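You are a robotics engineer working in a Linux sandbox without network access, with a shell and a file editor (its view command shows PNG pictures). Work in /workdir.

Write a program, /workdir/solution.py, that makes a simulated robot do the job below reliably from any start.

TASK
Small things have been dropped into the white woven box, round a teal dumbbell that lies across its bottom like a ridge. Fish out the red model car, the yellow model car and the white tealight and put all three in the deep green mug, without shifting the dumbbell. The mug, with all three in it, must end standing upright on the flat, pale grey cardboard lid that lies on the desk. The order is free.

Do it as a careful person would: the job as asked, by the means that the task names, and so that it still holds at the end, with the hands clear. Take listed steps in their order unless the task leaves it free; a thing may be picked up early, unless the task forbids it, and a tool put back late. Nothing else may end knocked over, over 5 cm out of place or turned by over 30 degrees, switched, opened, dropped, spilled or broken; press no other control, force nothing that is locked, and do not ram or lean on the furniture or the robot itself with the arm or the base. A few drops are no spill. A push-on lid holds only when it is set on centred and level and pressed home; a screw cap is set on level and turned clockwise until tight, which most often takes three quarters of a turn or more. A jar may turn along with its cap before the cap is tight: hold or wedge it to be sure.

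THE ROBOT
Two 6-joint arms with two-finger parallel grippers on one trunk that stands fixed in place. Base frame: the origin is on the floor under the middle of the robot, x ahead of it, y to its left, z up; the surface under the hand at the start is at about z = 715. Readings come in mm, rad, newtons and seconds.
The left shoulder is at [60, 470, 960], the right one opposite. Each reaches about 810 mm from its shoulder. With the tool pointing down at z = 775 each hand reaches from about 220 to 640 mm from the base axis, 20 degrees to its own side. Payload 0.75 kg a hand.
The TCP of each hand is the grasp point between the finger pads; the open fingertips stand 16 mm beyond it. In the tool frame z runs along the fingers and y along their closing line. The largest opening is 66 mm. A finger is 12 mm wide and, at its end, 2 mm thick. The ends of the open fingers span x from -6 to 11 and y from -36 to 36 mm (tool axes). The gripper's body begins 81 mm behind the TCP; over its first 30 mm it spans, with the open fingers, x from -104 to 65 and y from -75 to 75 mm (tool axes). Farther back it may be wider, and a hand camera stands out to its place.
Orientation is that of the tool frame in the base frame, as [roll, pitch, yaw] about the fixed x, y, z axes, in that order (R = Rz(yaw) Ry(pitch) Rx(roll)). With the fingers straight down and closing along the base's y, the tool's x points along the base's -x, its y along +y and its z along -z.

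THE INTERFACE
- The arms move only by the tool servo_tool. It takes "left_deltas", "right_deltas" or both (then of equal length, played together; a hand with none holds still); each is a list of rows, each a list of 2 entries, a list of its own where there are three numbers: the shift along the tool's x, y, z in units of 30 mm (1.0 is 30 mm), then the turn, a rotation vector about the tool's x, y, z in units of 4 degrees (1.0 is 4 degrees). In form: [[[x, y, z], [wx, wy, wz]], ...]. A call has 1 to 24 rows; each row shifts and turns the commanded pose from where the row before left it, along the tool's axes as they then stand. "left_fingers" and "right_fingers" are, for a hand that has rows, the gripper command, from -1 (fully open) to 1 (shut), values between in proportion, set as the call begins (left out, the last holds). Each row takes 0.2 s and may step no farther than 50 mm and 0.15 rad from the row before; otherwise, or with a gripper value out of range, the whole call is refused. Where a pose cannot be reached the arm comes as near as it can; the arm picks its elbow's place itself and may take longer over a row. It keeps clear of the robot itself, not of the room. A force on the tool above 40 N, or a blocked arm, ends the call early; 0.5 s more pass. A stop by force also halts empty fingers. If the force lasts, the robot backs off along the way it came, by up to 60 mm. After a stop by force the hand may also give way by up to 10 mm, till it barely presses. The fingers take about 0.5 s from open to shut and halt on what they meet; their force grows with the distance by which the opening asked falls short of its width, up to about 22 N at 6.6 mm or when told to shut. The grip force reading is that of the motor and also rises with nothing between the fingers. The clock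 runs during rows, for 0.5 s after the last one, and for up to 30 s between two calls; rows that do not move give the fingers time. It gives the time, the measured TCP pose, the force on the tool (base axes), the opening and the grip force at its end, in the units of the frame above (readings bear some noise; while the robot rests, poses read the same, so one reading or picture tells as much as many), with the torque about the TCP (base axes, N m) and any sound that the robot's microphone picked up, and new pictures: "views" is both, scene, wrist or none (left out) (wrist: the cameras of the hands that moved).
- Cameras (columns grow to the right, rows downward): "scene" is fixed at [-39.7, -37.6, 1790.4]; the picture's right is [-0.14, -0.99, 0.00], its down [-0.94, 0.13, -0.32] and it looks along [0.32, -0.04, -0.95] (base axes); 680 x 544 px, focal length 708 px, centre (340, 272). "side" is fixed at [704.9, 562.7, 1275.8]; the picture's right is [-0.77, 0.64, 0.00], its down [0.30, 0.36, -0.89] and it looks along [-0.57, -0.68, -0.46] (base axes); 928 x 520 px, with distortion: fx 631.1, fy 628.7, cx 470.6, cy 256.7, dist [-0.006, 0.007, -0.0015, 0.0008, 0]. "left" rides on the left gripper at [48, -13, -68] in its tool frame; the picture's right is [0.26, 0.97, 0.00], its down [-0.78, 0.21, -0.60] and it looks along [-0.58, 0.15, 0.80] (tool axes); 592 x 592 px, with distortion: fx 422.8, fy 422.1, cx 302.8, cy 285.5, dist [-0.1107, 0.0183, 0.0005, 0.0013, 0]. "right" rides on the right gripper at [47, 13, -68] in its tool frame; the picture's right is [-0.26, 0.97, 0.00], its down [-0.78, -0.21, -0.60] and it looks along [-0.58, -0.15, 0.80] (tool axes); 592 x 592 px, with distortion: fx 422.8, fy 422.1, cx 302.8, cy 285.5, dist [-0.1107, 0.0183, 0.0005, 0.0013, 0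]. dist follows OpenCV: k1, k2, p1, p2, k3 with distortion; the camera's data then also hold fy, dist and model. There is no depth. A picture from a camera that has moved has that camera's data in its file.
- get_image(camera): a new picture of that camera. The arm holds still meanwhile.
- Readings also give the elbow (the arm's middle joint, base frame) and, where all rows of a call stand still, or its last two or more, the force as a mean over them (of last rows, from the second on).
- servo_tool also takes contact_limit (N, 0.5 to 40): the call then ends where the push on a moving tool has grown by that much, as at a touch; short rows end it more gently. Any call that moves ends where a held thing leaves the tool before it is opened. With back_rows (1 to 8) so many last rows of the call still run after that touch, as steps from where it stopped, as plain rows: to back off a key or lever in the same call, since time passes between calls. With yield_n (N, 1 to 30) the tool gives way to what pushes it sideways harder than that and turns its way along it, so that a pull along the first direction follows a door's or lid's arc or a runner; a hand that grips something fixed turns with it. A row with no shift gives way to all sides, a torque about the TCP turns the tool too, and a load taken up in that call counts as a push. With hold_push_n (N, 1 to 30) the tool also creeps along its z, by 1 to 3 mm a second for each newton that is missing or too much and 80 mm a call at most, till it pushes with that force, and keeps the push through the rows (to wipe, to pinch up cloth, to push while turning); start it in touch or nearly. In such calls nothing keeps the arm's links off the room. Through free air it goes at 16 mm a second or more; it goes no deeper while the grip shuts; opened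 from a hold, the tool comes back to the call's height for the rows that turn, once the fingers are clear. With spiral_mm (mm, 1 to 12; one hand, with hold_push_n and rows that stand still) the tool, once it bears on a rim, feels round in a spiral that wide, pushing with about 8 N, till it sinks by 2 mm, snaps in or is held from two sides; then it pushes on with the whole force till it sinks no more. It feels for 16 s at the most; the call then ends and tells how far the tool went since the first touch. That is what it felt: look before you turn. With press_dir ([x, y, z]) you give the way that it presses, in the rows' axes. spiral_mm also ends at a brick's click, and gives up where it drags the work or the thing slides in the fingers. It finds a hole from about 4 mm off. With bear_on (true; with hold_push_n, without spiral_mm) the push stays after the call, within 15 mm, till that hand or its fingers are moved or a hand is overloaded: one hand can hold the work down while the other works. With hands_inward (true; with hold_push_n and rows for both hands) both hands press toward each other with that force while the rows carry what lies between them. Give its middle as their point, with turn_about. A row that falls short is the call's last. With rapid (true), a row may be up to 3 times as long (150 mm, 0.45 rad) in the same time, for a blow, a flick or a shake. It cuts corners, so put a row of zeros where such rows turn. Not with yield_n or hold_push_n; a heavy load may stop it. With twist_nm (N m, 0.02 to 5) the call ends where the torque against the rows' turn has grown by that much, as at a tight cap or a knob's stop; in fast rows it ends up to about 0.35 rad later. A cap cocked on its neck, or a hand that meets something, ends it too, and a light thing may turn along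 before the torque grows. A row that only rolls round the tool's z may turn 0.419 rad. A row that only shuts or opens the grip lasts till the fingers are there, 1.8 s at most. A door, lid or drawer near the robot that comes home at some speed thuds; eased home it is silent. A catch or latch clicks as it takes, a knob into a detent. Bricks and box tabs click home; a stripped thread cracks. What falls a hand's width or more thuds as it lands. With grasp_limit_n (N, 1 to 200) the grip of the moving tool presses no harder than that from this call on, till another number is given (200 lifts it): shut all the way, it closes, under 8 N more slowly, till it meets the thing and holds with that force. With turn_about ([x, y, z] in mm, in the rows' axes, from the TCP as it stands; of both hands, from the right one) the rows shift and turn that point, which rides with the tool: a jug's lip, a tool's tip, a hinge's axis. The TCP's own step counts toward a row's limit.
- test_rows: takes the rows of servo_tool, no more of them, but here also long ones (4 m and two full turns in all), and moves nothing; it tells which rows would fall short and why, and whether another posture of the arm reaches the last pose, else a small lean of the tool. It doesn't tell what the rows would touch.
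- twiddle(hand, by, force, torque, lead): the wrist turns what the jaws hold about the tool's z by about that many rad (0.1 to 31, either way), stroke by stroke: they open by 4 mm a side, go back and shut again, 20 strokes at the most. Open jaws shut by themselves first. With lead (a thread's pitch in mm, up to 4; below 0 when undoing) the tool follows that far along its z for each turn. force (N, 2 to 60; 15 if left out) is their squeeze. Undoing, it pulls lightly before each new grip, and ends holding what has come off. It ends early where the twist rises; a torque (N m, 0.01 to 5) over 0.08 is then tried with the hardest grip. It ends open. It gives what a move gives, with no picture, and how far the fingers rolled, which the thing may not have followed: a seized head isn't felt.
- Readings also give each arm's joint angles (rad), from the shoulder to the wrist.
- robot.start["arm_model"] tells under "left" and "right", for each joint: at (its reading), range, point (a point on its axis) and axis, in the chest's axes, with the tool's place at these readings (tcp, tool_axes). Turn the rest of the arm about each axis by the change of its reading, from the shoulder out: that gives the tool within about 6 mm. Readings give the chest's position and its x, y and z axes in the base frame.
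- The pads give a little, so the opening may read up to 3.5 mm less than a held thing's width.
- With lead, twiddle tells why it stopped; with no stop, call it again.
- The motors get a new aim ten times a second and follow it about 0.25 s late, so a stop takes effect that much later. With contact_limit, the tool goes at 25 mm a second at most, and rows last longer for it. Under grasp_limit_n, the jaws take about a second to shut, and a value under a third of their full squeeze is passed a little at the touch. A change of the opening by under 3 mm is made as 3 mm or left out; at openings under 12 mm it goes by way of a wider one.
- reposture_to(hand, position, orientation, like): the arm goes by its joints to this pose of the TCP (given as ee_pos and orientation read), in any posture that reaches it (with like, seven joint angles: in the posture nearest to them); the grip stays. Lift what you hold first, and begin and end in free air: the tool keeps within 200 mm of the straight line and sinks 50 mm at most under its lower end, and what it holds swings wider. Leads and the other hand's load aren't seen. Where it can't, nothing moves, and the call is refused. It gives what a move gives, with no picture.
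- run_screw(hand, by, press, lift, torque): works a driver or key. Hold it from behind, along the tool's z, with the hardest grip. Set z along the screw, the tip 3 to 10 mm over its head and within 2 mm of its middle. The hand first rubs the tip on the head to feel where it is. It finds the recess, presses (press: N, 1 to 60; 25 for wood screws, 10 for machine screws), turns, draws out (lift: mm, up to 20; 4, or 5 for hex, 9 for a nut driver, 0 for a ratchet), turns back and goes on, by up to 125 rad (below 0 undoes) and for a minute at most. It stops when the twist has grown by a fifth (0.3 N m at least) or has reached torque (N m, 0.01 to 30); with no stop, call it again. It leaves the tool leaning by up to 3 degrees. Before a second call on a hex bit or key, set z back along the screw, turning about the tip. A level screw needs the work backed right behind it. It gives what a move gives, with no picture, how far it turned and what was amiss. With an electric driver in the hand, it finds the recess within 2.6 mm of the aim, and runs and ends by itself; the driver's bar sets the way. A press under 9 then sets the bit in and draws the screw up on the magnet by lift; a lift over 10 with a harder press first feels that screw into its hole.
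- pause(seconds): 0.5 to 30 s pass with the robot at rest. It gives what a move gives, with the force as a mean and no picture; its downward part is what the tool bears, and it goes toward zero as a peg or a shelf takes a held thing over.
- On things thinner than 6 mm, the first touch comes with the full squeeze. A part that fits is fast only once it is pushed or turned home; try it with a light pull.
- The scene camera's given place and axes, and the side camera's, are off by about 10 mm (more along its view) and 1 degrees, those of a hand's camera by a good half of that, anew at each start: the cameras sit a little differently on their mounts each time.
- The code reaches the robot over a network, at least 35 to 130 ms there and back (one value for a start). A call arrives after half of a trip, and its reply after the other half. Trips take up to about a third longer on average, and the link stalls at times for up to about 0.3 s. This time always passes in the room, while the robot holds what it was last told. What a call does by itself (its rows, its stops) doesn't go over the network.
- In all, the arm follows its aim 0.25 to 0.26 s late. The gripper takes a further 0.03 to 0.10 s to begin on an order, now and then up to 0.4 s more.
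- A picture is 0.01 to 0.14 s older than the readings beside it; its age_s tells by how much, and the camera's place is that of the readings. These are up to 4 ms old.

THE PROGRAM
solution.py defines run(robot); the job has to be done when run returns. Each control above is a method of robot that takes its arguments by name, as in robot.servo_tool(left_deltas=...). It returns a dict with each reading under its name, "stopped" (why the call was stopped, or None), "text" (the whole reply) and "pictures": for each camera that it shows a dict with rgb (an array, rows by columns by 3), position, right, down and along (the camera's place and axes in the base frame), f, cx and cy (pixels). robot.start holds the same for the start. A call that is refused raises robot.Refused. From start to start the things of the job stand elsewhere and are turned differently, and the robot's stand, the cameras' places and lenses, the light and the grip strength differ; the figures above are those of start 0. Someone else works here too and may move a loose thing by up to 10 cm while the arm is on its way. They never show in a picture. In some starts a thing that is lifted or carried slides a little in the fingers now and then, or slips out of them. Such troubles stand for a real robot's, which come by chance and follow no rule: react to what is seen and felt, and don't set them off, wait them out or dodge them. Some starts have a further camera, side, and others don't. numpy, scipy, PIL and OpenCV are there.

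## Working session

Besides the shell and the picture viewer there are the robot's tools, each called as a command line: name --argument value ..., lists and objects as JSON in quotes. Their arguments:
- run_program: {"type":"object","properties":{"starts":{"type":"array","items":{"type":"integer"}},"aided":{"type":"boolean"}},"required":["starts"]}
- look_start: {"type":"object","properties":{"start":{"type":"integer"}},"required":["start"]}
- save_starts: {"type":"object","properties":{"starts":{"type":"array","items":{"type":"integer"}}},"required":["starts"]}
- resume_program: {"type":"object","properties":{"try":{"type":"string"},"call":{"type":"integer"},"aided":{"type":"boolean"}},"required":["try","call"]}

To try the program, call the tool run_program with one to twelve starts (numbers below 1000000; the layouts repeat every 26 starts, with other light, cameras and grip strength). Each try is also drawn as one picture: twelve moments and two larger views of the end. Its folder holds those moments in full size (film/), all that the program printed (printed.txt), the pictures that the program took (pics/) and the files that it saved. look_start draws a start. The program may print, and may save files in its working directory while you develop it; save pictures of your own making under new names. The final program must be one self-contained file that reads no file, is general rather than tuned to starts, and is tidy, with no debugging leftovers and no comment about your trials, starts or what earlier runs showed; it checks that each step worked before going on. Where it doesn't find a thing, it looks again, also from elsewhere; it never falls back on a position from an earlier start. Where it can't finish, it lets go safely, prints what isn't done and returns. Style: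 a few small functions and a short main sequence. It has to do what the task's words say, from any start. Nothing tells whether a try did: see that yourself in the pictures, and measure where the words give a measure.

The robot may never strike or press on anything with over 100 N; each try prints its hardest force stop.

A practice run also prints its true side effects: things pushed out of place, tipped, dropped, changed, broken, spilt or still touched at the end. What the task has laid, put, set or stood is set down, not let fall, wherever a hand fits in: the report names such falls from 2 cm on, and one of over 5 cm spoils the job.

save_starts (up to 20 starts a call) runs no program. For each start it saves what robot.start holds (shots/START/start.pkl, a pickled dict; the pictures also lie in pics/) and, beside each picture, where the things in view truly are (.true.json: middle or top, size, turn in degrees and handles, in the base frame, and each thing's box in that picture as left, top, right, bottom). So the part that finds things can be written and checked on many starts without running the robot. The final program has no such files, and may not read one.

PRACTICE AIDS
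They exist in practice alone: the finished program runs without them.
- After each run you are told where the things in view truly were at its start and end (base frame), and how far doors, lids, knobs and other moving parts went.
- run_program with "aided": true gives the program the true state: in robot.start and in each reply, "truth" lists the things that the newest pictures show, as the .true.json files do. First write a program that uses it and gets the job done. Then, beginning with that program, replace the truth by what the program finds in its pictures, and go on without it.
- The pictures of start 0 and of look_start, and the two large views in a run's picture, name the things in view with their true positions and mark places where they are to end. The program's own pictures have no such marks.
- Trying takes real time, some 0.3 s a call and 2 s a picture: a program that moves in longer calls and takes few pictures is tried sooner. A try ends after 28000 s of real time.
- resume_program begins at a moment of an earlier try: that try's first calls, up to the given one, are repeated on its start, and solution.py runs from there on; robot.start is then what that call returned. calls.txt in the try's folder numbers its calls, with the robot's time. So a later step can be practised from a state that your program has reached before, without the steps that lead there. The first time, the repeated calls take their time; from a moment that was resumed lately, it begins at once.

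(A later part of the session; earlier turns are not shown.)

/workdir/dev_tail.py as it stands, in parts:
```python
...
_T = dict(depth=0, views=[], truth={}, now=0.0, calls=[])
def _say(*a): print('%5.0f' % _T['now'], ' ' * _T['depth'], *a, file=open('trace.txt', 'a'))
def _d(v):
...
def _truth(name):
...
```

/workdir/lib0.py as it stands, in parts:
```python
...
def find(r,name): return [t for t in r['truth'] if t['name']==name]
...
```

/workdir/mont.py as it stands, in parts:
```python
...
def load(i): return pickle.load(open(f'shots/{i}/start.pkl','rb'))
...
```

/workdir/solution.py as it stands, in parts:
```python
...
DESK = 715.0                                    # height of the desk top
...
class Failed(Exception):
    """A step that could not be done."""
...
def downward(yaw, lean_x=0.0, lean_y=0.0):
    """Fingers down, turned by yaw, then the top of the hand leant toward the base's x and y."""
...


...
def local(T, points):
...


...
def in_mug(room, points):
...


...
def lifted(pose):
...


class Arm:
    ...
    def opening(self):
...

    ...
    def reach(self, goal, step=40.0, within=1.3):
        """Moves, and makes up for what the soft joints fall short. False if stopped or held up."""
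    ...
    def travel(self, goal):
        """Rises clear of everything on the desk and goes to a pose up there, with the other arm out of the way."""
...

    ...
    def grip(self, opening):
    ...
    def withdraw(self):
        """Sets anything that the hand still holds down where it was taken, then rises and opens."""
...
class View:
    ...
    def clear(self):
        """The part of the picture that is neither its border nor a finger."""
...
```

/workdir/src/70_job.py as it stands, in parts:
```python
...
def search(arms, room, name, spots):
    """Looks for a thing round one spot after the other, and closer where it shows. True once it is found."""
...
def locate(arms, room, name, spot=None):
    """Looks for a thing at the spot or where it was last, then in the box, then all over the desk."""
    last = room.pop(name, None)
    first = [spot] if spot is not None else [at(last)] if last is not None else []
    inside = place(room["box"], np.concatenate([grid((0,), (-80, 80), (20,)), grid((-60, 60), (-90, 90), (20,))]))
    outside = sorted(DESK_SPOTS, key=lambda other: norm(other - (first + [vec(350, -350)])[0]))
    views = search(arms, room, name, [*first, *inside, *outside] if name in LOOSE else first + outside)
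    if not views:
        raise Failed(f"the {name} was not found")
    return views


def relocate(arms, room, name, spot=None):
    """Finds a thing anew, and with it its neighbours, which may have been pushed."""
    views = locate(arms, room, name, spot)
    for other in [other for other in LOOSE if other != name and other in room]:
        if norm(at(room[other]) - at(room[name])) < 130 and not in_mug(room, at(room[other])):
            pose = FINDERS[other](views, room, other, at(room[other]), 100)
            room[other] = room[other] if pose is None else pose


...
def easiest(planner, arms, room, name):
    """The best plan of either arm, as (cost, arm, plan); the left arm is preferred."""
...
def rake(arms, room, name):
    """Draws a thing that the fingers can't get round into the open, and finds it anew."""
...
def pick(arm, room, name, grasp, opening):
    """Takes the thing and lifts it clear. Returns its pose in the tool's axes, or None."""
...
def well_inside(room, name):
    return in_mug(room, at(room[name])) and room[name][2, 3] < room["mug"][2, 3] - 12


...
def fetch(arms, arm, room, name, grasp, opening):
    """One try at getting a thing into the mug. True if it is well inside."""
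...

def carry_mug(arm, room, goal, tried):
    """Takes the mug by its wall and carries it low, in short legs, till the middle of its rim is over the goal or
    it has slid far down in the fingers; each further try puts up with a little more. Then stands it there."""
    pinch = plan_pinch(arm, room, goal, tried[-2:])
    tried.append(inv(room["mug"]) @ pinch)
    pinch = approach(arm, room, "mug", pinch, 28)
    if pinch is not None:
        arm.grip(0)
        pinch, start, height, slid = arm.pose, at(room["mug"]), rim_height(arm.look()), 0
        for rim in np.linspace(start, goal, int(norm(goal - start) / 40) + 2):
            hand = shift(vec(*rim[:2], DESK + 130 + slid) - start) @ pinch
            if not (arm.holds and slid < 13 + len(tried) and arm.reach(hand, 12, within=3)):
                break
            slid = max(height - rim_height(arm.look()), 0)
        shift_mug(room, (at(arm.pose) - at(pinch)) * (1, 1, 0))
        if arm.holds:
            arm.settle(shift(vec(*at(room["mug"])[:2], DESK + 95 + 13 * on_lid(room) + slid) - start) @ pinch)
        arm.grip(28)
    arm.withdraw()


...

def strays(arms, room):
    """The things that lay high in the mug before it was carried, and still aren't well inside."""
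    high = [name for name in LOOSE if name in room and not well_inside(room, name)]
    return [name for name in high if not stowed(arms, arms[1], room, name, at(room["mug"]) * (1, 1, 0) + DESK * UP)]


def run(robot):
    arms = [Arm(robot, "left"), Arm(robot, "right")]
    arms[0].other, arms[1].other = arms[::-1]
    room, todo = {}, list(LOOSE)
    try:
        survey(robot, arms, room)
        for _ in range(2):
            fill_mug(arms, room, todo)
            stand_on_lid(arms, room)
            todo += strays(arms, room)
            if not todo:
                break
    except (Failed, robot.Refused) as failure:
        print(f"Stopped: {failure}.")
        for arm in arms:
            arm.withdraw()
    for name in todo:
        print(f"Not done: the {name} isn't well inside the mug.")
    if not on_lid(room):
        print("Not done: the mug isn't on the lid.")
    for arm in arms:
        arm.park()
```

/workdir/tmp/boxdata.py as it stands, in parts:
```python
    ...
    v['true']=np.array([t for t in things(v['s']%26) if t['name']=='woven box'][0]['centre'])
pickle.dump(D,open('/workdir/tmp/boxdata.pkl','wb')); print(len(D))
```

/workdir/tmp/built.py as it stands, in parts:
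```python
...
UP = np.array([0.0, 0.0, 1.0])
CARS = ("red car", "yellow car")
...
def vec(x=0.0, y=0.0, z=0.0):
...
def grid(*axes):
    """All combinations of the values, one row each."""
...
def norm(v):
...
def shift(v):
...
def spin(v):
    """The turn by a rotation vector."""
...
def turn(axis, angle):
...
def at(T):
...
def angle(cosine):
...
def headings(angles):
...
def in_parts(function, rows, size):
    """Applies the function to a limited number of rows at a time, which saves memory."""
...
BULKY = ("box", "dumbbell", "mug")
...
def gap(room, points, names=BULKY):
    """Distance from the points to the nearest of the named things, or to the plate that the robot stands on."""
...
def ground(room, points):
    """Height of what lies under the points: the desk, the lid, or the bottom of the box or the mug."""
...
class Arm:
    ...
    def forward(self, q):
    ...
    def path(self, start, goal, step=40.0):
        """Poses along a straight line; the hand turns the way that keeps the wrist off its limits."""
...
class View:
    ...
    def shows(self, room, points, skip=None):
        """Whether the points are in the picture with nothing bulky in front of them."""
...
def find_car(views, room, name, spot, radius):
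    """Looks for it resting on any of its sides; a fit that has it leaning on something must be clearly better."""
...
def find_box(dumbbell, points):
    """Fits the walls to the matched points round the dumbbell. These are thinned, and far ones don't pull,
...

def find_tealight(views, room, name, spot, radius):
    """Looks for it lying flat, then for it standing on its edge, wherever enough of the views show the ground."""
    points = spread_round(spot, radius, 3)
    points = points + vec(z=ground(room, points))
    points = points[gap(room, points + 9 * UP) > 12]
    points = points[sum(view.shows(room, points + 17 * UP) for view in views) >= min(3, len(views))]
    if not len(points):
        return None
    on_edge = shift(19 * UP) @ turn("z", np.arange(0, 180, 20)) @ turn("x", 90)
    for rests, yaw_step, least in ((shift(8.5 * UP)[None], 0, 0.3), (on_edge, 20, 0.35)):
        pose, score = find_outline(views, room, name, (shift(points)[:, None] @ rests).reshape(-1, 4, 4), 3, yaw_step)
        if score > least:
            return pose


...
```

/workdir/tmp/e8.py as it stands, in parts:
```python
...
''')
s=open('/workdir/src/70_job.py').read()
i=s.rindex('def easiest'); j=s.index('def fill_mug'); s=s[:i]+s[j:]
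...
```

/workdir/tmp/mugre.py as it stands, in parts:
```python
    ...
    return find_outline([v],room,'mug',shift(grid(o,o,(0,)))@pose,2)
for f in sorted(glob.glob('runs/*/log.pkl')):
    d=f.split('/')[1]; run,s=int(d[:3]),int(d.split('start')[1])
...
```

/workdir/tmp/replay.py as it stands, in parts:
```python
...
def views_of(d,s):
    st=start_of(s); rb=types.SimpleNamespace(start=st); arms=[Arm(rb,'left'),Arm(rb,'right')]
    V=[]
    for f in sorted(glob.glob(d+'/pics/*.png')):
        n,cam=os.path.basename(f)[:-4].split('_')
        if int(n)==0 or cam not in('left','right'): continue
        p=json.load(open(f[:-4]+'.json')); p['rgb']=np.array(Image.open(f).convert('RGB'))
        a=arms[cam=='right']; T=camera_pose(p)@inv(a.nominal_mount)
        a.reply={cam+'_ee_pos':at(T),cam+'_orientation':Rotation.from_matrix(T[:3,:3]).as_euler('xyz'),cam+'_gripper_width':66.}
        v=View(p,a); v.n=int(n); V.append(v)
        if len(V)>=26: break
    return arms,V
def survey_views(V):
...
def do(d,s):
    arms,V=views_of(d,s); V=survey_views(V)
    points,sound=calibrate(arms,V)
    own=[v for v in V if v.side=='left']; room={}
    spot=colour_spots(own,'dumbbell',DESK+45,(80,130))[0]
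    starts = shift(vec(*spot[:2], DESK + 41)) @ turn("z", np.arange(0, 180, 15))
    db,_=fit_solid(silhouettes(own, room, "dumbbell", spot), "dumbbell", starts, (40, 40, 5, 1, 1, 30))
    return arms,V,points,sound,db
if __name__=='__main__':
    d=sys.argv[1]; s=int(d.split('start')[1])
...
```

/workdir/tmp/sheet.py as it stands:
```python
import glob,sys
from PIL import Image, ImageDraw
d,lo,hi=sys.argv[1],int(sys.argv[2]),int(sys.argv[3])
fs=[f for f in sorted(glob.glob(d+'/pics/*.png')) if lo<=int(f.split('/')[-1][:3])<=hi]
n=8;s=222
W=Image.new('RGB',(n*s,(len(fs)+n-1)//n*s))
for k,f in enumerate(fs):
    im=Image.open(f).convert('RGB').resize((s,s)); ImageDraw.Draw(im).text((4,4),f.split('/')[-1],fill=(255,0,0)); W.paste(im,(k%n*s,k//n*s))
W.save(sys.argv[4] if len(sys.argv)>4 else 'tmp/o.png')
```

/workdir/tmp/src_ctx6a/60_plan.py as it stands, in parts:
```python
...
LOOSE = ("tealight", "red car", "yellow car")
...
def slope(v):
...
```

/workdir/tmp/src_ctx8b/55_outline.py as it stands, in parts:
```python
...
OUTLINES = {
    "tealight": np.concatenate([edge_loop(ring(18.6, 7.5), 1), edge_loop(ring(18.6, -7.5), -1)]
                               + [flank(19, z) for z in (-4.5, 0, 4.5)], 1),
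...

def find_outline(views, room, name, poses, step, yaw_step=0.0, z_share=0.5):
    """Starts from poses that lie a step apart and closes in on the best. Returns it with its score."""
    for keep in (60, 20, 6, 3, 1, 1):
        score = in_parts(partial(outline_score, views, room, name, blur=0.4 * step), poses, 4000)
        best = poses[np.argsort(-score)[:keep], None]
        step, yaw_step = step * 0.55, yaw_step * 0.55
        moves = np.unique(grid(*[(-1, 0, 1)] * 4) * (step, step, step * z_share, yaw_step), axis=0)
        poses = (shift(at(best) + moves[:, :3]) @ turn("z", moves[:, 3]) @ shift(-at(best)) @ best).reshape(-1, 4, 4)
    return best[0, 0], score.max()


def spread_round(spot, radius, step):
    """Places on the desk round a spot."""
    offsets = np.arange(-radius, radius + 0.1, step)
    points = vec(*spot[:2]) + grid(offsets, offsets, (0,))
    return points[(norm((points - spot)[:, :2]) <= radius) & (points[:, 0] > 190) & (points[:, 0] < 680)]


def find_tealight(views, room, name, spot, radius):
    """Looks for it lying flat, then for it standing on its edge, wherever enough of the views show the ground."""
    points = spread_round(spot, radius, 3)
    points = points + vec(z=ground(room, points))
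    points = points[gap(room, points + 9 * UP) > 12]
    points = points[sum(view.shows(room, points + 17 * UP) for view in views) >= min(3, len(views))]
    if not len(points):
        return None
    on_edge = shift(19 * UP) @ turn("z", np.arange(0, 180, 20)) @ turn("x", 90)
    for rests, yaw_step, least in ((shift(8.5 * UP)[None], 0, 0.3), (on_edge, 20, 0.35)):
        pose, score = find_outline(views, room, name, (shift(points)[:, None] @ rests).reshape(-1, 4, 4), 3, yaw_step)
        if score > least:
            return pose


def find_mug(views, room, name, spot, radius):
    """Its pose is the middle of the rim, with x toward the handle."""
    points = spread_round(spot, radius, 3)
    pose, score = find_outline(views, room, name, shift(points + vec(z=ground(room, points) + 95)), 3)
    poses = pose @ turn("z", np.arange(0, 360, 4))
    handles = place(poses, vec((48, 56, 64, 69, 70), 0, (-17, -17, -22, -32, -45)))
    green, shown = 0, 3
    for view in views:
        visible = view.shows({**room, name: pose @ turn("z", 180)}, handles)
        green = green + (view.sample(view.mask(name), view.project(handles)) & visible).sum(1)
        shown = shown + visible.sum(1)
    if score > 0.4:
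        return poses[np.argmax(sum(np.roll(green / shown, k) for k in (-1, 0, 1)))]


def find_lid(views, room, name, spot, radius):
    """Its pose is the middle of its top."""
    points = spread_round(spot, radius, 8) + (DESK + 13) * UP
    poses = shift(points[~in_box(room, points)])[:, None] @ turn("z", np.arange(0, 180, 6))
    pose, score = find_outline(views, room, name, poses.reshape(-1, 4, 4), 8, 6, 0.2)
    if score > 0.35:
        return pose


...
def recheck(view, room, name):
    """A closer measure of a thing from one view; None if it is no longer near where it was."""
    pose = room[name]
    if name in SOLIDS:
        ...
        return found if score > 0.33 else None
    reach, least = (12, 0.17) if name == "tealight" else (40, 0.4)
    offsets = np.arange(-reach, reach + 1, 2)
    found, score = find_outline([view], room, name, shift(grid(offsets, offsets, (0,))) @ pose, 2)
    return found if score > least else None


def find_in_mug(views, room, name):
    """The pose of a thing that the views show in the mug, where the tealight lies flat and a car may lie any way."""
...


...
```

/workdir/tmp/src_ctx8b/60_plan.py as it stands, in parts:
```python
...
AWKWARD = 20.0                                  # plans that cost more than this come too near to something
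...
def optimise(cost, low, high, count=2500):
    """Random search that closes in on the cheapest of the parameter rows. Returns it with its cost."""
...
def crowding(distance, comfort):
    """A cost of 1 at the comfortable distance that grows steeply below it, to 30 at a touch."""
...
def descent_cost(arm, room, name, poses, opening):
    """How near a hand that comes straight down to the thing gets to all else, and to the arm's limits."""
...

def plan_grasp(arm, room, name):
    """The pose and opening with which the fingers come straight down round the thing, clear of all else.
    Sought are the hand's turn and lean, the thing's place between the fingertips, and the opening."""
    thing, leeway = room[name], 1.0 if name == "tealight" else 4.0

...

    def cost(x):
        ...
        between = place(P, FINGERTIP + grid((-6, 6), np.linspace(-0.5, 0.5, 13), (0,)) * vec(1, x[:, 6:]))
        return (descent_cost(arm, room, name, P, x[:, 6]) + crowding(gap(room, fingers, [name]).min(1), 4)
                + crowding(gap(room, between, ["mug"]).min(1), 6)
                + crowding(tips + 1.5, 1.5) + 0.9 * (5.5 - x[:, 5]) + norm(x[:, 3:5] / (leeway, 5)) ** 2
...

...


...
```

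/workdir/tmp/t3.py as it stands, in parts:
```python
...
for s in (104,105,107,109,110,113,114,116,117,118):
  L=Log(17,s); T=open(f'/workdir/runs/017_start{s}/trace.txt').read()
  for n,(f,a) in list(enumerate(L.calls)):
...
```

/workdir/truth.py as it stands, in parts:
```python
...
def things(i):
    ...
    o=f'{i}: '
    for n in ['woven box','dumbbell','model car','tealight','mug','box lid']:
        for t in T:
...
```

```bash
cd /workdir && python - <<'EOF'
p='src/55_outline.py'; s=open(p).read()
old=s[s.index('    reach, least = (12, 0.17)'):s.index('def find_in_mug')]
new='''    reach, least = (12, 0.17) if name == "tealight" else (40, 0.4)
    (near, score), (far, rival) = (find_outline([view], room, name, shift(spread_round(at(pose), radius, 2)) ...
'''
print(old)
from truth import things
for t in things(30044%26):
    if t['name'] in('tealight','model car','woven box','mug'): print(t['name'],t['centre'],t['yaw'])
EOF
python tmp/sheet.py runs/038_start30044 64 130; ls runs/038_start30044/pics/*.png | sed -n 26,70p | xargs -n1 basename | tr '\n' ' '
```

```text
    reach, least = (12, 0.17) if name == "tealight" else (40, 0.4)
    offsets = np.arange(-reach, reach + 1, 2)
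    found, score = find_outline([view], room, name, shift(grid(offsets, offsets, (0,))) @ pose, 2)
    return found if score > least else None



model car [380.0, 280.0, 738.0] -90.0
mug [318.0, -16.0, 762.0] -175.0
model car [340.0, 120.0, 738.0] -90.0
tealight [420.0, 120.0, 731.0] -90.0
woven box [380.0, 200.0, 782.0] -90.0
060_left.png 063_left.png 072_left.png 085_left.png 087_left.png 090_left.png 092_left.png 095_left.png 097_left.png 099_left.png 102_left.png 104_left.png 107_left.png 109_left.png 111_left.png 114_left.png 116_left.png 118_left.png 121_left.png 123_left.png 125_left.png 128_left.png 130_left.png 133_left.png 135_left.png 137_left.png 140_left.png 142_left.png 144_left.png 147_left.png 149_left.png 151_left.png 153_left.png 156_left.png 158_left.png 160_left.png 163_left.png 165_left.png 167_left.png 170_left.png 172_left.png 174_left.png 176_left.png 179_left.png 182_left.png 
```

View /workdir/tmp/o.png

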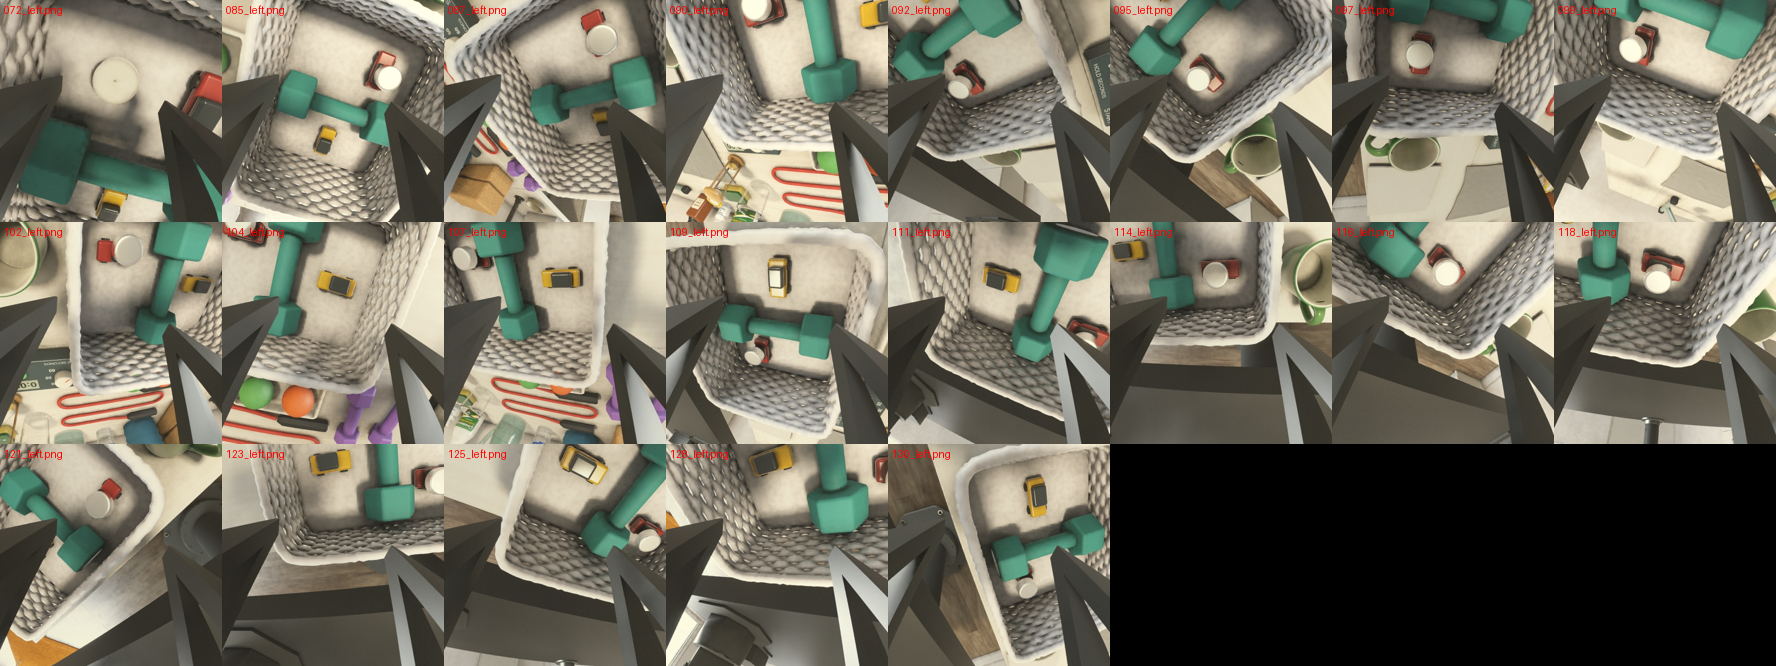

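```bash
cd /workdir && cat tmp/sabotage.py; cat > tmp/teascores.py <<'EOF'
import sys; sys.path.insert(0,'/workdir')
from dev import *
for f in sorted(glob.glob('runs/*/log.pkl')):
    d=f.split('/')[1]; run,s=int(d[:3]),int(d.split('start')[1])
    if run<14: continue
    t=open(f.replace('log.pkl','trace.txt')).read().split('\n')
    for i,l in enumerate(t):
        if 'find_tealight' in l:
            sc=[]; j=i-1
            while 'find_outline' in t[j]: sc.insert(0,t[j].split()[-1].strip(')')); j-=1
            print(d,l.split()[1][13:],sc,'None' if '-> None' in l else '',l[l.find('TRUE'):].split()[-1] if 'TRUE' in l else '', end=' | ')
EOF
python tmp/teascores.py | sed 's/_start/:/g' | tr -d "'" | cut -c1-6000
```

```text
_fill, _way = fill_mug, way_out
def fill_mug(arms, room, todo):
    global way_out
    rng = np.random.default_rng(int(abs(arms[0].robot.start['left_ee_pos'][0]) * 10))
    for name in LOOSE:
        for attempt in range(2):
            if name not in room: locate(arms, room, name)
            x, y, _ = local(room['box'], at(room[name])); side = np.sign(x) if name != 'yellow car' else rng.choice([-1, 1])
            lim = (87, 116, 56) if name == 'tealight' else (90, 104, 68)
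            gx = side * rng.choice([lim[0], lim[0], 75, 62, 8]); gy = np.sign(y) * rng.choice([lim[1], lim[1], lim[2], 85])
            if abs(gx) < 10 and name != 'yellow car': gx = -side * 2 if name == 'tealight' else side * 62
            goal = place(room['box'], vec(gx, gy)[None])[0]; w = (goal - at(room[name])) * (1, 1, 0)
            way_out = lambda room, name: w
            cost, arm, plan = easiest(plan_rake, arms[:1] * 2, room, name); 
            _say('SABOTAGE', name, gx, gy, cost); before = at(room[name]).copy()
            if cost < 30: rake(arms[:1] * 2, room, name)
            way_out = _way
            if cost < 30:
                if norm(at(room[name]) - goal) < 20: break
    _say('SABOTAGE done')
    _fill(arms, room, todo)
014:53 #2 [0.54]  t0 | 014:53 #9 [0.55]  t0 | 014:53 #14 [0.58]  t0 | 014:53 #37 [0.31, 0.33] None t0 | 014:53 #38 [0.35]  t0 | 014:53 #49 [0.60]  t0 | 014:57 #2 [0.52]  t0 | 014:57 #9 [0.59]  t0 | 014:57 #26 [0.24, 0.23] None t90 | 014:57 #27 [0.27, 0.25] None t90 | 014:57 #28 [0.23, 0.27] None t90 | 014:57 #29 [0.23, 0.24] None t90 | 014:57 #30 [0.23, 0.32] None t90 | 014:57 #31 [0.22, 0.33] None t90 | 014:57 #32 [0.37, 0.27] None t90 | 014:57 #33 [0.28]  t90 | 014:57 #34 [0.32]  t90 | 014:57 #46 [0.18, 0.13] None t90 | 014:57 #47 [0.32, 0.32] None t90 | 014:59 #2 [0.56]  t0 | 014:59 #9 [0.55]  t0 | 014:59 #15 [0.16, 0.37] None t0 | 014:59 #20 [0.52]  t0 | 014:59 #35 [0.35]  t0 | 014:67 #2 [0.59]  t0 | 014:67 #9 [0.67]  t0 | 014:67 #18 [0.72]  t0 | 014:69 #2 [0.49]  t0 | 014:69 #9 [0.52]  t0 | 014:69 #14 [0.66, 0.50] None t0 | 014:69 #15 [0.56]  t0 | 014:69 #51 [0.62]  t0 | 014:72 #2 [0.53]  t0 | 014:72 #9 [0.65]  t0 | 014:72 #17 [0.45]  t0 | 014:72 #33 [0.43, 0.30] None t0 | 014:72 #48 [0.71]  t0 | 015:53 #2 [0.44]  t0 | 015:57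 #2 [0.46]  t0 | 015:59 #2 [0.52]  t0 | 015:67 #2 [0.48]  t0 | 015:69 #2 [0.43]  t0 | 015:74 #2 [0.46]  t0 | 015:74 #9 [0.47]  t0 | 015:74 #24 [0.53]  t0 | 016:53 #2 [0.45]  t0 | 016:53 #9 [0.50]  t0 | 016:53 #14 [0.49]  t0 | 016:53 #33 [0.55]  t0 | 016:57 #2 [0.45]  t0 | 016:57 #9 [0.56]  t0 | 016:57 #16 [0.50]  t0 | 016:57 #30 [0.54]  t0 | 016:57 #35 [0.69]  t0 | 016:57 #42 [0.56]  t0 | 016:57 #49 [0.52]  t0 | 016:59 #2 [0.48]  t0 | 016:59 #9 [0.50]  t0 | 016:59 #15 [0.08, 0.26] None t0 | 016:59 #25 [0.53]  t0 | 016:67 #2 [0.48]  t0 | 016:67 #9 [0.60]  t0 | 016:67 #17 [0.63]  t0 | 016:67 #22 [0.58]  t0 | 016:69 #2 [0.44]  t0 | 016:69 #9 [0.49]  t0 | 016:69 #14 [0.56]  t0 | 017:104 #2 [0.50]  t0 | 017:105 #2 [0.45]  t0 | 017:107 #2 [0.46]  t0 | 017:109 #2 [0.46]  t0 | 017:110 #2 [0.50]  t0 | 017:113 #2 [0.49]  t0 | 017:114 #2 [0.45]  t0 | 017:116 #2 [0.53]  t0 | 017:117 #2 [0.52]  t0 | 017:118 #2 [0.58]  t0 | 020:132 #2 [0.52]  t0 | 020:134 #2 [0.45]  t0 | 020:134 #9 [0.53]  t0 | 020:137 #2 [0.49]  t0 | 020:138 #2 [0.45]  t0 | 020:141 #2 [0.43]  t0 | 020:145 #2 [0.51]  t0 | 020:146 #2 [0.52]  t0 | 020:146 #9 [0.45]  t0 | 020:146 #16 [0.57]  t0 | 020:147 #2 [0.40]  t0 | 020:148 #2 [0.50]  t0 | 020:148 #9 [0.51]  t0 | 020:149 #2 [0.46]  t0 | 020:149 #9 [0.43]  t0 | 020:149 #10 [0.38]  t0 | 020:149 #16 [0.53]  t0 | 020:149 #23 [0.57]  t0 | 020:149 #30 [0.59]  t0 | 024:10024 #2 [0.49]  t0 | 032:10024 #2 [0.50]  t0 | 032:10024 #9 [0.55]  t0 | 032:10027 #2 [0.42]  t0 | 032:10030 #2 [0.49]  t0 | 032:730031 #2 [0.47]  t0 | 033:10030 #2 [0.48]  t0 | 033:20021 #2 [0.53]  t0 | 033:20024 #2 [0.47]  t0 | 033:20033 #2 [0.51]  t0 | 033:20040 #2 [0.43]  t0 | 033:730031 #2 [0.44]  t0 | 039:30049 #2 [0.43]  t0 | 
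```

```bash
cd /workdir && python - <<'EOF'
p='src/55_outline.py'; s=open(p).read()
old=s[s.index('def find_outline'):s.index('def spread_round')]
new='''def find_outline(views, room, name, poses, step, turns=(0, 0, 0), z_share=0.5):
    """Starts from poses that lie a step apart, and so many degrees about their own axes, and closes in on the best.
    Returns it with its score."""
    moves = np.unique(grid(*[(-1, 0, 1)] * 6) * (step, step, step * z_share, *turns), axis=0)
    for keep in (60, 20, 6, 3, 1, 1):
        score = in_parts(partial(outline_score, views, room, name, blur=0.4 * step), poses, 4000)
        best = poses[np.argsort(-score)[:keep], None]
        step, moves = step * 0.55, moves * 0.55
        poses = (shift(moves[:, :3]) @ best @ spin(moves[:, 3:])).reshape(-1, 4, 4)
    return best[0, 0], score.max()


'''
s=s.replace(old,new)
old=s[s.index('def find_tealight'):s.index('def find_mug')]
new='''def tealight_rests(views, room, points, tilts=(0,), yaws=(0,)):
    """Its poses when it rests on those of the points that enough of the views show, tilted and turned like this."""
    points = points[gap(room, points + 12 * UP) > 9]
    points = points[sum(view.shows(room, points + 17 * UP) for view in views) >= min(3, len(views))]
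    tilt, yaw = grid(tilts, yaws).T
    rests = shift(vec(z=headings(tilt) @ (8.5, 19))) @ turn("z", yaw) @ turn("x", tilt)
    return (shift(points)[:, None] @ rests).reshape(-1, 4, 4)


def find_tealight(views, room, name, spot, radius):
    """Looks for it lying flat on the ground; if it isn't plainly there, also standing on its edge, leaning on a
    thing and lying on one."""
    rests, floor = partial(tealight_rests, views, room), spread_round(spot, radius, 3)
    floor = floor + vec(z=ground(room, floor))
    flat = rests(floor)
    if not len(flat):
        return None
    pose, score = find_outline(views, room, name, flat, 3)
    if score < 0.42:
        beside = floor[gap(room, floor + 15 * UP, BULKY + CARS) < 22]
        raised = (beside[:, None] + vec(z=np.arange(10, 76, 4))).reshape(-1, 3)
        raised = raised[abs(gap(room, raised, ("dumbbell",) + CARS) + 2) < 4]
        odd = [rests(floor, [90], range(0, 180, 20)), rests(beside, (25, 45, 65), range(0, 360, 30)),
               rests(raised), rests(raised, [25], range(0, 360, 60))]
        other, rival = find_outline(views, room, name, np.concatenate(odd), 3, (15, 15, 0), 1)
        pose, score = (other, rival - 0.06) if rival - 0.06 > score else (pose, score)
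    return pose if score > 0.3 else None


'''
s=s.replace(old,new)
s=s.replace("poses.reshape(-1, 4, 4), 8, 6, 0.2)","poses.reshape(-1, 4, 4), 8, (0, 0, 6), 0.2)")
old=s[s.index('    reach, least = (12, 0.17)'):s.index('def find_in_mug')]
new='''    offsets = grid(*[np.arange(-40, 41, 2)] * 2, (0,))
    found, score = find_outline([view], room, name, shift(offsets[norm(offsets) < 13]) @ pose, 2)
    if name == "mug":                           # a match farther off must be clearly better
        far, rival = find_outline([view], room, name, shift(offsets) @ pose, 2)
        found, score = (far, rival) if rival > score + 0.15 else (found, score)
    return found if score > (0.4 if name == "mug" else 0.17) else None


'''
s=s.replace(old,new)
open(p,'w').write(s)
EOF
cat > tmp/rep44.py <<'EOF'
import sys; sys.path.insert(0,'/workdir/tmp')
from replay import *
import replay
d='/workdir/runs/038_start30044'
src=open('/workdir/tmp/replay.py').read().replace('len(V)>=26','len(V)>=60').split("if __name__")[0]; exec(src)
arms,V=views_of(d,30044); S=survey_views(V)
C=pickle.load(open('/workdir/tmp/boxdata.pkl','rb'))['038_start30044']
for a in arms: a.offsets,a.mount=C['cal'][a.side]
for v in V: v.pose=v.arm.forward(v.joints+v.arm.offsets)@v.arm.mount
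room={'dumbbell':C['db'],'box':find_box(C['db'],C['points'])}
own=[v for v in S if v.side=='left']
for n in CARS: room[n]=find_car(own,room,n,at(room['box']),175); print(n,at(room[n]))
fo=built.find_outline
def f(*a):
    t=time.time(); r=fo(*a); print('   ',len(a[3]),at(r[0]),'tilt %.0f score %.2f t %.0f'%(angle(abs(r[0][2,2])),r[1],time.time()-t)); return r
built.find_outline=f
later=[v for v in V if v.n>=85]
for k in range(0,28,4):
    print([v.n for v in later[k:k+4]]); p=find_tealight(later[k:k+4],room,'tealight',at(room['box']),170); print(None if p is None else at(p))
EOF
python tmp/rep44.py
```

```text
red car [345.2 118.4 741. ]
yellow car [384.8 279.2 740.2]
[85, 87, 90, 92]
    2334 [325.6 123.8 733.2] tilt 0 score 0.21 t 1
    85464 [337.9 124.2 764.6] tilt 6 score 0.52 t 11
[337.9 124.2 764.6]
[95, 97, 99, 102]
    2246 [382.6 114.  731.8] tilt 0 score 0.12 t 1
    79896 [338.  124.5 764.9] tilt 6 score 0.62 t 11
[338.  124.5 764.9]
[104, 107, 109, 111]
    2596 [382.7 112.8 732.5] tilt 0 score 0.17 t 1
    96361 [286.8 312.8 736.9] tilt 34 score 0.30 t 13
None
[114, 116, 118, 121]
    1397 [384.  100.7 730.2] tilt 0 score 0.11 t 1
    62050 [338.2 122.9 764.1] tilt 9 score 0.59 t 9
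[338.2 122.9 764.1]
[123, 125, 128, 130]
    1634 [324.2 262.9 730.2] tilt 0 score 0.12 t 1
    70990 [392.5 219.3 744.1] tilt 65 score 0.33 t 10
None
[133, 135, 137, 140]
    1412 [382.1  97.7 730. ] tilt 0 score 0.09 t 1
    39852 [382.1  68.5 742.2] tilt 89 score 0.25 t 7
None
[142, 144, 147, 149]
    1273 [421.6 279.6 730.2] tilt 0 score 0.09 t 1
    53067 [385.7 230.4 741.7] tilt 87 score 0.27 t 8
None
```

```bash
cd /workdir && python - <<'EOF'
p='src/70_job.py'; s=open(p).read()
def rep(a,b):
    global s
    assert s.count(a)==1,a
    s=s.replace(a,b)
rep('''    """Looks for a thing at the spot or where it was last, then in the box, then all over the desk."""''',
'''    """Looks for a thing at the spot or where it was last, then in the box, then all over the desk.
    Returns the views that show it. The job can't go on without the mug or the lid."""''')
rep('''    if not views:
        raise Failed''','''    if not views and name not in LOOSE:
        raise Failed''')
rep('''    for other in [other for other in LOOSE if other != name and other in room]:''','''    for other in [other for other in LOOSE if views and other != name and other in room]:''')
rep('''    return in_mug(room, at(room[name])) and room[name][2, 3]''','''    return name in room and in_mug(room, at(room[name])) and room[name][2, 3]''')
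old=s[s.index('def fill_mug'):s.index('def carry_mug')]
rep(old,'''def stow(arms, room, name):
    """Gets a thing into the mug. If it is hard to get, it is raked first; if it comes to lie high on the others,
    it is dropped in anew while the fingers can get at it. False if it isn't found or all tries fail."""
    if name not in room:
        locate(arms, room, name)
    tried = []
    for _ in range(7):
        if name not in room:
            break
        cost, arm, (grasp, opening) = easiest(partial(plan_grasp, tried=tried), arms, room, name)
        if cost < AWKWARD and len(tried) < 3:
            tried.append(grasp)
            if fetch(arms, arm, room, name, grasp, opening):
                return True
        elif in_mug(room, at(room[name])):
            return True
        else:
            rake(arms, room, name)
            tried.clear()
    return False


def fill_mug(arms, room, todo):
    """Takes the things in their order; one that fails has a second turn after the others."""
    for name in todo * 2:
        if name in todo and stow(arms, room, name):
            todo.remove(name)


''')
rep('''    high = [name for name in LOOSE if name in room and not well_inside(room, name)]''','''    high = [name for name in done if name in room and not well_inside(room, name)]''')
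rep('def strays(arms, room):','def strays(arms, room, done):')
rep('todo += strays(arms, room)','todo += strays(arms, room, [name for name in LOOSE if name not in todo])')
open(p,'w').write(s)
p='src/60_plan.py'; s=open(p).read()
rep('''def plan_grasp(arm, room, name):
    """The pose and opening with which the fingers come straight down round the thing, clear of all else.
    Sought are the hand's turn and lean, the thing's place between the fingertips, and the opening."""''','''def plan_grasp(arm, room, name, tried):
    """The pose and opening with which the fingers come straight down round the thing, clear of all else and unlike
    the poses tried before. Sought are the hand's turn and lean, the thing's place between the tips, and the opening."""''')
rep('''        return (descent_cost(arm, room, name, P, x[:, 6]) + crowding(gap(room, fingers, [name]).min(1), 4)
                + crowding(gap(room, between, ["mug"]).min(1), 6)''','''        again = sum(np.exp(-(norm(at(P @ arm.mount) - at(T @ arm.mount)) / 35) ** 2) for T in tried)
        return (descent_cost(arm, room, name, P, x[:, 6]) + crowding(gap(room, fingers, [name]).min(1), 4)
                + crowding(gap(room, between, ["mug"]).min(1), 6) + 2.5 * again''')
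open(p,'w').write(s)
EOF
cat > tmp/placing.py <<'EOF'


# ---- lay the tealight in odd places, then find and take it
def _true(name):
    _T['robot'].get_image(camera='scene')
    return _T['truth'].get(name)
_fill = fill_mug
def fill_mug(arms, room, todo):
    arm = arms[0]; _T['robot'] = arm.robot
    rng = np.random.default_rng(int(abs(arm.robot.start['left_ee_pos'][0]) * 10))
    B = room['box']; side = np.sign(local(B, at(room['tealight']))[1])
    kinds = list(rng.permutation(['carside', 'handle', 'carend', 'roof', 'head', 'carside2', 'wall', 'headside']))
    for kind in kinds[:6]:
        name = 'tealight'
        if name not in room:
            _say('LOST'); break
        for _ in range(3):
            cost, _, plan = easiest(partial(plan_grasp, tried=[]), arms[:1] * 2, room, name)
            if cost < AWKWARD or name not in room: break
            rake(arms, room, name)
        if not cost < AWKWARD: _say('AWKWARD', cost); break
        held = pick(arm, room, name, *plan)
        if held is None:
            _say('PICK FAILED'); arm.withdraw(); relocate(arms, room, name); continue
        car = at(room['red car']); cx = np.sign(B[0, 3] - car[0]) or 1; y = rng.choice([-1, 1]); b = at(B)
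        goal = {'carside': car + (cx * rng.uniform(17, 24), rng.uniform(-10, 10), 26), 'carside2': car + (cx * rng.uniform(13, 18), rng.uniform(-20, 20), 26),
                'roof': car + (rng.uniform(-6, 6), rng.uniform(-14, 14), 26), 'carend': car + (0, np.sign(b[1] - car[1]) * rng.uniform(22, 36), 26),
                'handle': b + (rng.uniform(-15, 15), y * rng.uniform(8, 16), 74), 'head': b + (72 * y, rng.uniform(-5, 5), 90),
                'headside': b + (60 * y, -side * 36, 85), 'wall': b + (20, -side * 118, 60)}[kind]
        tea = room[name]; room[name] = shift(goal - at(tea)) @ tea
        def cost(x):
            P = shift(goal - at(downward(*x.T) @ held)) @ downward(*x.T)
            lean = (abs(slope((P @ held)[:, :3, 2]) - 50) / 10 if kind == 'wall' else (90 - slope((P @ held)[:, :3, 2])) / 20)
            return descent_cost(arm, room, name, P, 50) + lean
        x, c = optimise(cost, (-180, -45, -45), (180, 45, 45)); P = shift(goal - at(downward(*x) @ held)) @ downward(*x)
        _say('PLACE', kind, goal, c)
        if c < 30:
            arm.travel(lifted(P)); arm.reach(lifted(P), within=3); arm.reach(P, 20, within=3); arm.grip(50)
        arm.withdraw(); del room[name]
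        views = search(arms, room, name, [vec(*goal[:2], DESK + 20), vec(*goal[:2], DESK + 20) + (0, 10, 0)])
        _say('PLACED', kind, _d(room.get(name)), _truth(name))
    raise Failed('enough')
EOF
./build.sh dev && cat tmp/placing.py >> solution.py && python -c "import solution"; python - <<'EOF'
from truth import things
for s in range(26):
    T=things(s); b=[t for t in T if t['name']=='woven box'][0]['centre']
    print(s,[(t['name'][:3],int(t['centre'][0]-b[0]),int(t['centre'][1]-b[1])) for t in T if t['name'] in('tealight','model car')],end='; ')
EOF
```

```text
1524 solution.py
0 [('mod', 0, 80), ('mod', -40, -80), ('tea', 40, -80)]; 1 [('mod', 0, 80), ('mod', -40, -80), ('tea', 40, -80)]; 2 [('mod', 0, 80), ('mod', -40, -80), ('tea', 40, -80)]; 3 [('mod', 0, 80), ('mod', -40, -80), ('tea', 40, -80)]; 4 [('mod', 0, 80), ('mod', -40, -80), ('tea', 40, -80)]; 5 [('mod', 0, 80), ('mod', -40, -80), ('tea', 40, -80)]; 6 [('mod', 0, 80), ('mod', -40, -80), ('tea', 40, -80)]; 7 [('mod', 0, 80), ('mod', -40, -80), ('tea', 40, -80)]; 8 [('mod', 0, 80), ('mod', -40, -80), ('tea', 40, -80)]; 9 [('mod', 0, 80), ('mod', -40, -80), ('tea', 40, -80)]; 10 [('mod', 0, 80), ('mod', -40, -80), ('tea', 40, -80)]; 11 [('mod', 0, 80), ('mod', -40, -80), ('tea', 40, -80)]; 12 [('mod', 0, 80), ('mod', -40, -80), ('tea', 40, -80)]; 13 [('mod', 0, 80), ('mod', -40, -80), ('tea', 40, -80)]; 14 [('mod', 0, 80), ('mod', -40, -80), ('tea', 40, -80)]; 15 [('mod', 0, 80), ('mod', -40, -80), ('tea', 40, -80)]; 16 [('mod', 0, 80), ('mod', -40, -80), ('tea', 40, -80)]; 17 [('mod', 0, 80), ('mod', -40, -80), ('tea', 40, -80)]; 18 [('mod', 0, 80), ('mod', -40, -80), ('tea', 40, -80)]; 19 [('mod', 0, 80), ('mod', -40, -80), ('tea', 40, -80)]; 20 [('mod', 0, 80), ('mod', -40, -80), ('tea', 40, -80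)]; 21 [('mod', 0, 80), ('mod', -40, -80), ('tea', 40, -80)]; 22 [('mod', 0, 80), ('mod', -40, -80), ('tea', 40, -80)]; 23 [('mod', 0, 80), ('mod', -40, -80), ('tea', 40, -80)]; 24 [('mod', 0, 80), ('mod', -40, -80), ('tea', 40, -80)]; 25 [('mod', 0, 80), ('mod', -40, -80), ('tea', 40, -80)]; 
```

run_program --starts '[20041,20042,20043]' --aided true

```text
start 20041: the program ran to its end; ended at 308 s after 159 calls; force stops 0; side effects: none; picture: runs/045_start20041/film.png
truly, at the start (base frame, mm): model car middle [380.0, 230.0, 738.0], turned -90.0 degrees; mug middle [418.0, -111.0, 762.0], turned -160.0 degrees; model car middle [340.0, 70.0, 738.0], turned -90.0 degrees; tealight middle [420.0, 70.0, 731.0], turned -90.0 degrees; box lid middle [335.0, -367.0, 721.0], turned 72.0 degrees; dumbbell middle [380.0, 150.0, 756.0], turned 0.0 degrees; woven box middle [380.0, 150.0, 782.0], turned -90.0 degrees; model car rear wheels middle [340.0, 89.0, 729.0], turned to -0.0 degrees (shut 0.0, open 360.0); model car front wheels middle [340.0, 51.0, 729.0], turned to -0.0 degrees (shut 0.0, open 360.0); model car front wheels middle [380.0, 211.0, 729.0], turned to -0.0 degrees (shut 0.0, open 360.0); start key middle [557.0, -95.0, 751.0], slid to -0.0 (shut 0.0, open 2.0); model car rear wheels middle [380.0, 249.0, 729.0], turned to -0.0 degrees (shut 0.0, open 360.0); timer dial middle [575.0, -15.0, 759.0], turned to 0.0 degrees (shut 0.0, open 270.0); stretch timer middle [570.0, -50.0, 733.0], turned -90.0 degrees
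truly, at the end (base frame, mm): model car middle [380.0, 230.0, 738.0], turned -90.0 degrees; mug middle [418.0, -111.0, 762.0], turned -160.0 degrees; model car middle [340.0, 72.0, 738.0], turned -90.0 degrees; tealight middle [321.0, 243.0, 731.0], turned -170.0 degrees; box lid middle [335.0, -367.0, 721.0], turned 72.0 degrees; dumbbell middle [380.0, 150.0, 756.0], turned 0.0 degrees; model car rear wheels middle [380.0, 249.0, 729.0], turned to 0.0 degrees (shut 0.0, open 360.0); model car front wheels middle [380.0, 211.0, 729.0], turned to 0.0 degrees (shut 0.0, open 360.0); woven box middle [380.0, 150.0, 782.0], turned -90.0 degrees; left pedal middle [670.0, -638.0, 896.0], turned to -0.0 degrees (shut 0.0, open 360.0)
truly, parts that move: model car rear wheels turns from 0 (shut) to 360 (open) degrees: -0 at the start, -0 to -0 on the way, 0 at the end; model car front wheels turns from 0 (shut) to 360 (open) degrees: -0 at the start, -0 to -0 on the way, 0 at the end; model car front wheels turns from 0 (shut) to 360 (open) degrees: -0 at the start, -0 to -0 on the way, 0 at the end; start key slides from 0 (shut) to 2 (open) mm: -0 at the start, -0 to -0 on the way, -0 at the end; model car rear wheels turns from 0 (shut) to 360 (open) degrees: -0 at the start, -0 to -0 on the way, 0 at the end; timer dial turns from 0 (shut) to 270 (open) degrees: 0 at the start, 0 to 0 on the way, 0 at the end; model car rear wheels turns from 0 (shut) to 360 (open) degrees: -0 at the start, -0 to -0 on the way, 0 at the end; model car front wheels turns from 0 (shut) to 360 (open) degrees: -0 at the start, -16.8 to -0 on the way, 0 at the end
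Stopped: enough.
Not done: the tealight isn't well inside the mug.
Not done: the red car isn't well inside the mug.
Not done: the yellow car isn't well inside the mug.
Not done: the mug isn't on the lid.

start 20042: the program ran to its end; ended at 489 s after 223 calls; force stops 0; side effects: none; picture: runs/045_start20042/film.png
truly, at the start (base frame, mm): model car middle [380.0, 280.0, 738.0], turned -90.0 degrees; mug middle [335.0, -70.0, 762.0], turned -24.0 degrees; model car middle [340.0, 120.0, 738.0], turned -90.0 degrees; tealight middle [420.0, 120.0, 731.0], turned -90.0 degrees; box lid middle [334.0, -308.0, 721.0], turned -51.0 degrees; dumbbell middle [380.0, 200.0, 756.0], turned 0.0 degrees; woven box middle [380.0, 200.0, 782.0], turned -90.0 degrees; model car rear wheels middle [340.0, 139.0, 729.0], turned to -0.0 degrees (shut 0.0, open 360.0); model car front wheels middle [340.0, 101.0, 729.0], turned to -0.0 degrees (shut 0.0, open 360.0); model car front wheels middle [380.0, 261.0, 729.0], turned to -0.0 degrees (shut 0.0, open 360.0); model car rear wheels middle [380.0, 299.0, 729.0], turned to -0.0 degrees (shut 0.0, open 360.0); massage ball middle [610.0, 190.0, 752.0], turned -90.0 degrees; timer dial middle [575.0, 35.0, 759.0], turned to 0.0 degrees (shut 0.0, open 270.0); massage ball middle [610.0, 270.0, 752.0], turned -90.0 degrees; ball tray middle [610.0, 230.0, 730.0], turned -90.0 degrees; stretch timer middle [570.0, 0.0, 733.0], turned -90.0 degrees
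truly, at the end (base frame, mm): model car middle [380.0, 267.0, 738.0], turned -90.0 degrees; mug middle [335.0, -70.0, 762.0], turned -24.0 degrees; model car middle [340.0, 114.0, 738.0], turned -90.0 degrees; tealight middle [425.0, 301.0, 742.0], turned 69.0 degrees; box lid middle [334.0, -308.0, 721.0], turned -51.0 degrees; dumbbell middle [380.0, 200.0, 756.0], turned 0.0 degrees; model car rear wheels middle [380.0, 286.0, 729.0], turned to 120.3 degrees (shut 0.0, open 360.0); model car front wheels middle [380.0, 248.0, 729.0], turned to 106.1 degrees (shut 0.0, open 360.0); woven box middle [380.0, 200.0, 782.0], turned -90.0 degrees; left pedal middle [670.0, -588.0, 896.0], turned to -0.0 degrees (shut 0.0, open 360.0); dumbbell middle [630.0, 500.0, 741.0], turned -6.0 degrees; dumbbell middle [640.0, 400.0, 741.0], turned 5.0 degrees; model car rear wheels middle [340.0, 133.0, 729.0], turned to 56.5 degrees (shut 0.0, open 360.0); massage ball middle [610.0, 270.0, 752.0], turned -90.0 degrees
truly, parts that move: model car rear wheels turns from 0 (shut) to 360 (open) degrees: -0 at the start, -0 to -0 on the way, 0 at the end; model car front wheels turns from 0 (shut) to 360 (open) degrees: -0 at the start, -0 to -0 on the way, 0 at the end; model car front wheels turns from 0 (shut) to 360 (open) degrees: -0 at the start, -0 to -0 on the way, 0 at the end; model car rear wheels turns from 0 (shut) to 360 (open) degrees: -0 at the start, -0 to -0 on the way, 0 at the end; timer dial turns from 0 (shut) to 270 (open) degrees: 0 at the start, 0 to 0 on the way, 0 at the end; start key slides from 0 (shut) to 2 (open) mm: -0 at the start, -0 to -0 on the way, -0 at the end; model car front wheels turns from 0 (shut) to 360 (open) degrees: -0 at the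 start, -28.1 to 106.1 on the way, 106.1 at the end; left pedal turns from 0 (shut) to 360 (open) degrees: -0 at the start, -0 to -0 on the way, -0 at the end
Stopped: enough.
Not done: the tealight isn't well inside the mug.
Not done: the red car isn't well inside the mug.
Not done: the yellow car isn't well inside the mug.
Not done: the mug isn't on the lid.

start 20043: the program ran to its end; ended at 446 s after 211 calls; force stops 0; side effects: none; picture: runs/045_start20043/film.png
truly, at the start (base frame, mm): model car middle [380.0, 180.0, 738.0], turned -90.0 degrees; mug middle [300.0, -129.0, 762.0], turned 94.0 degrees; model car middle [340.0, 20.0, 738.0], turned -90.0 degrees; tealight middle [420.0, 20.0, 731.0], turned -90.0 degrees; box lid middle [335.0, -352.0, 721.0], turned -21.0 degrees; dumbbell middle [380.0, 100.0, 756.0], turned 0.0 degrees; woven box middle [380.0, 100.0, 782.0], turned -90.0 degrees; model car rear wheels middle [340.0, 39.0, 729.0], turned to -0.0 degrees (shut 0.0, open 360.0); model car front wheels middle [340.0, 1.0, 729.0], turned to -0.0 degrees (shut 0.0, open 360.0); model car front wheels middle [380.0, 161.0, 729.0], turned to -0.0 degrees (shut 0.0, open 360.0); model car rear wheels middle [380.0, 199.0, 729.0], turned to -0.0 degrees (shut 0.0, open 360.0); timer dial middle [574.0, -66.0, 759.0], turned to 0.0 degrees (shut 0.0, open 270.0); massage ball middle [610.0, 90.0, 752.0], turned -90.0 degrees; massage ball middle [610.0, 170.0, 752.0], turned -90.0 degrees; stretch timer middle [570.0, -100.0, 733.0], turned -90.0 degrees; start key middle [557.0, -145.0, 751.0], slid to -0.0 (shut 0.0, open 2.0)
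truly, at the end (base frame, mm): model car middle [380.0, 180.0, 738.0], turned -90.0 degrees; mug middle [300.0, -129.0, 762.0], turned 94.0 degrees; model car middle [340.0, 35.0, 738.0], turned -90.0 degrees; tealight middle [435.0, 49.0, 731.0], turned -101.0 degrees; box lid middle [335.0, -352.0, 721.0], turned -21.0 degrees; dumbbell middle [380.0, 100.0, 756.0], turned 0.0 degrees; model car rear wheels middle [380.0, 199.0, 729.0], turned to 0.1 degrees (shut 0.0, open 360.0); dumbbell middle [630.0, 400.0, 741.0], turned -6.0 degrees; model car front wheels middle [380.0, 161.0, 729.0], turned to 0.1 degrees (shut 0.0, open 360.0); left pedal middle [670.0, -688.0, 896.0], turned to -0.0 degrees (shut 0.0, open 360.0); woven box middle [380.0, 100.0, 782.0], turned -90.0 degrees; face cloth middle [661.0, -421.0, 718.0], its own corners [[506.0, -263.0, 718.0], [503.0, -565.0, 718.0], [807.0, -573.0, 718.0], [809.0, -271.0, 718.0]], 100% lying open; dumbbell middle [640.0, 300.0, 741.0], turned 5.0 degrees
truly, parts that move: model car rear wheels turns from 0 (shut) to 360 (open) degrees: -0 at the start, -0 to -0 on the way, 0 at the end; model car front wheels turns from 0 (shut) to 360 (open) degrees: -0 at the start, -0 to -0 on the way, 0 at the end; model car front wheels turns from 0 (shut) to 360 (open) degrees: -0 at the start, -0 to 0.1 on the way, 0.1 at the end; model car rear wheels turns from 0 (shut) to 360 (open) degrees: -0 at the start, -0 to 0.1 on the way, 0.1 at the end; timer dial turns from 0 (shut) to 270 (open) degrees: 0 at the start, 0 to 0 on the way, 0 at the end; start key slides from 0 (shut) to 2 (open) mm: -0 at the start, -0 to -0 on the way, -0 at the end; model car rear wheels turns from 0 (shut) to 360 (open) degrees: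 -0 at the start, -0 to 0.1 on the way, 0.1 at the end; model car front wheels turns from 0 (shut) to 360 (open) degrees: -0 at the start, -0 to 0.1 on the way, 0.1 at the end
Stopped: enough.
Not done: the tealight isn't well inside the mug.
Not done: the red car isn't well inside the mug.
Not done: the yellow car isn't well inside the mug.
Not done: the mug isn't on the lid.
```

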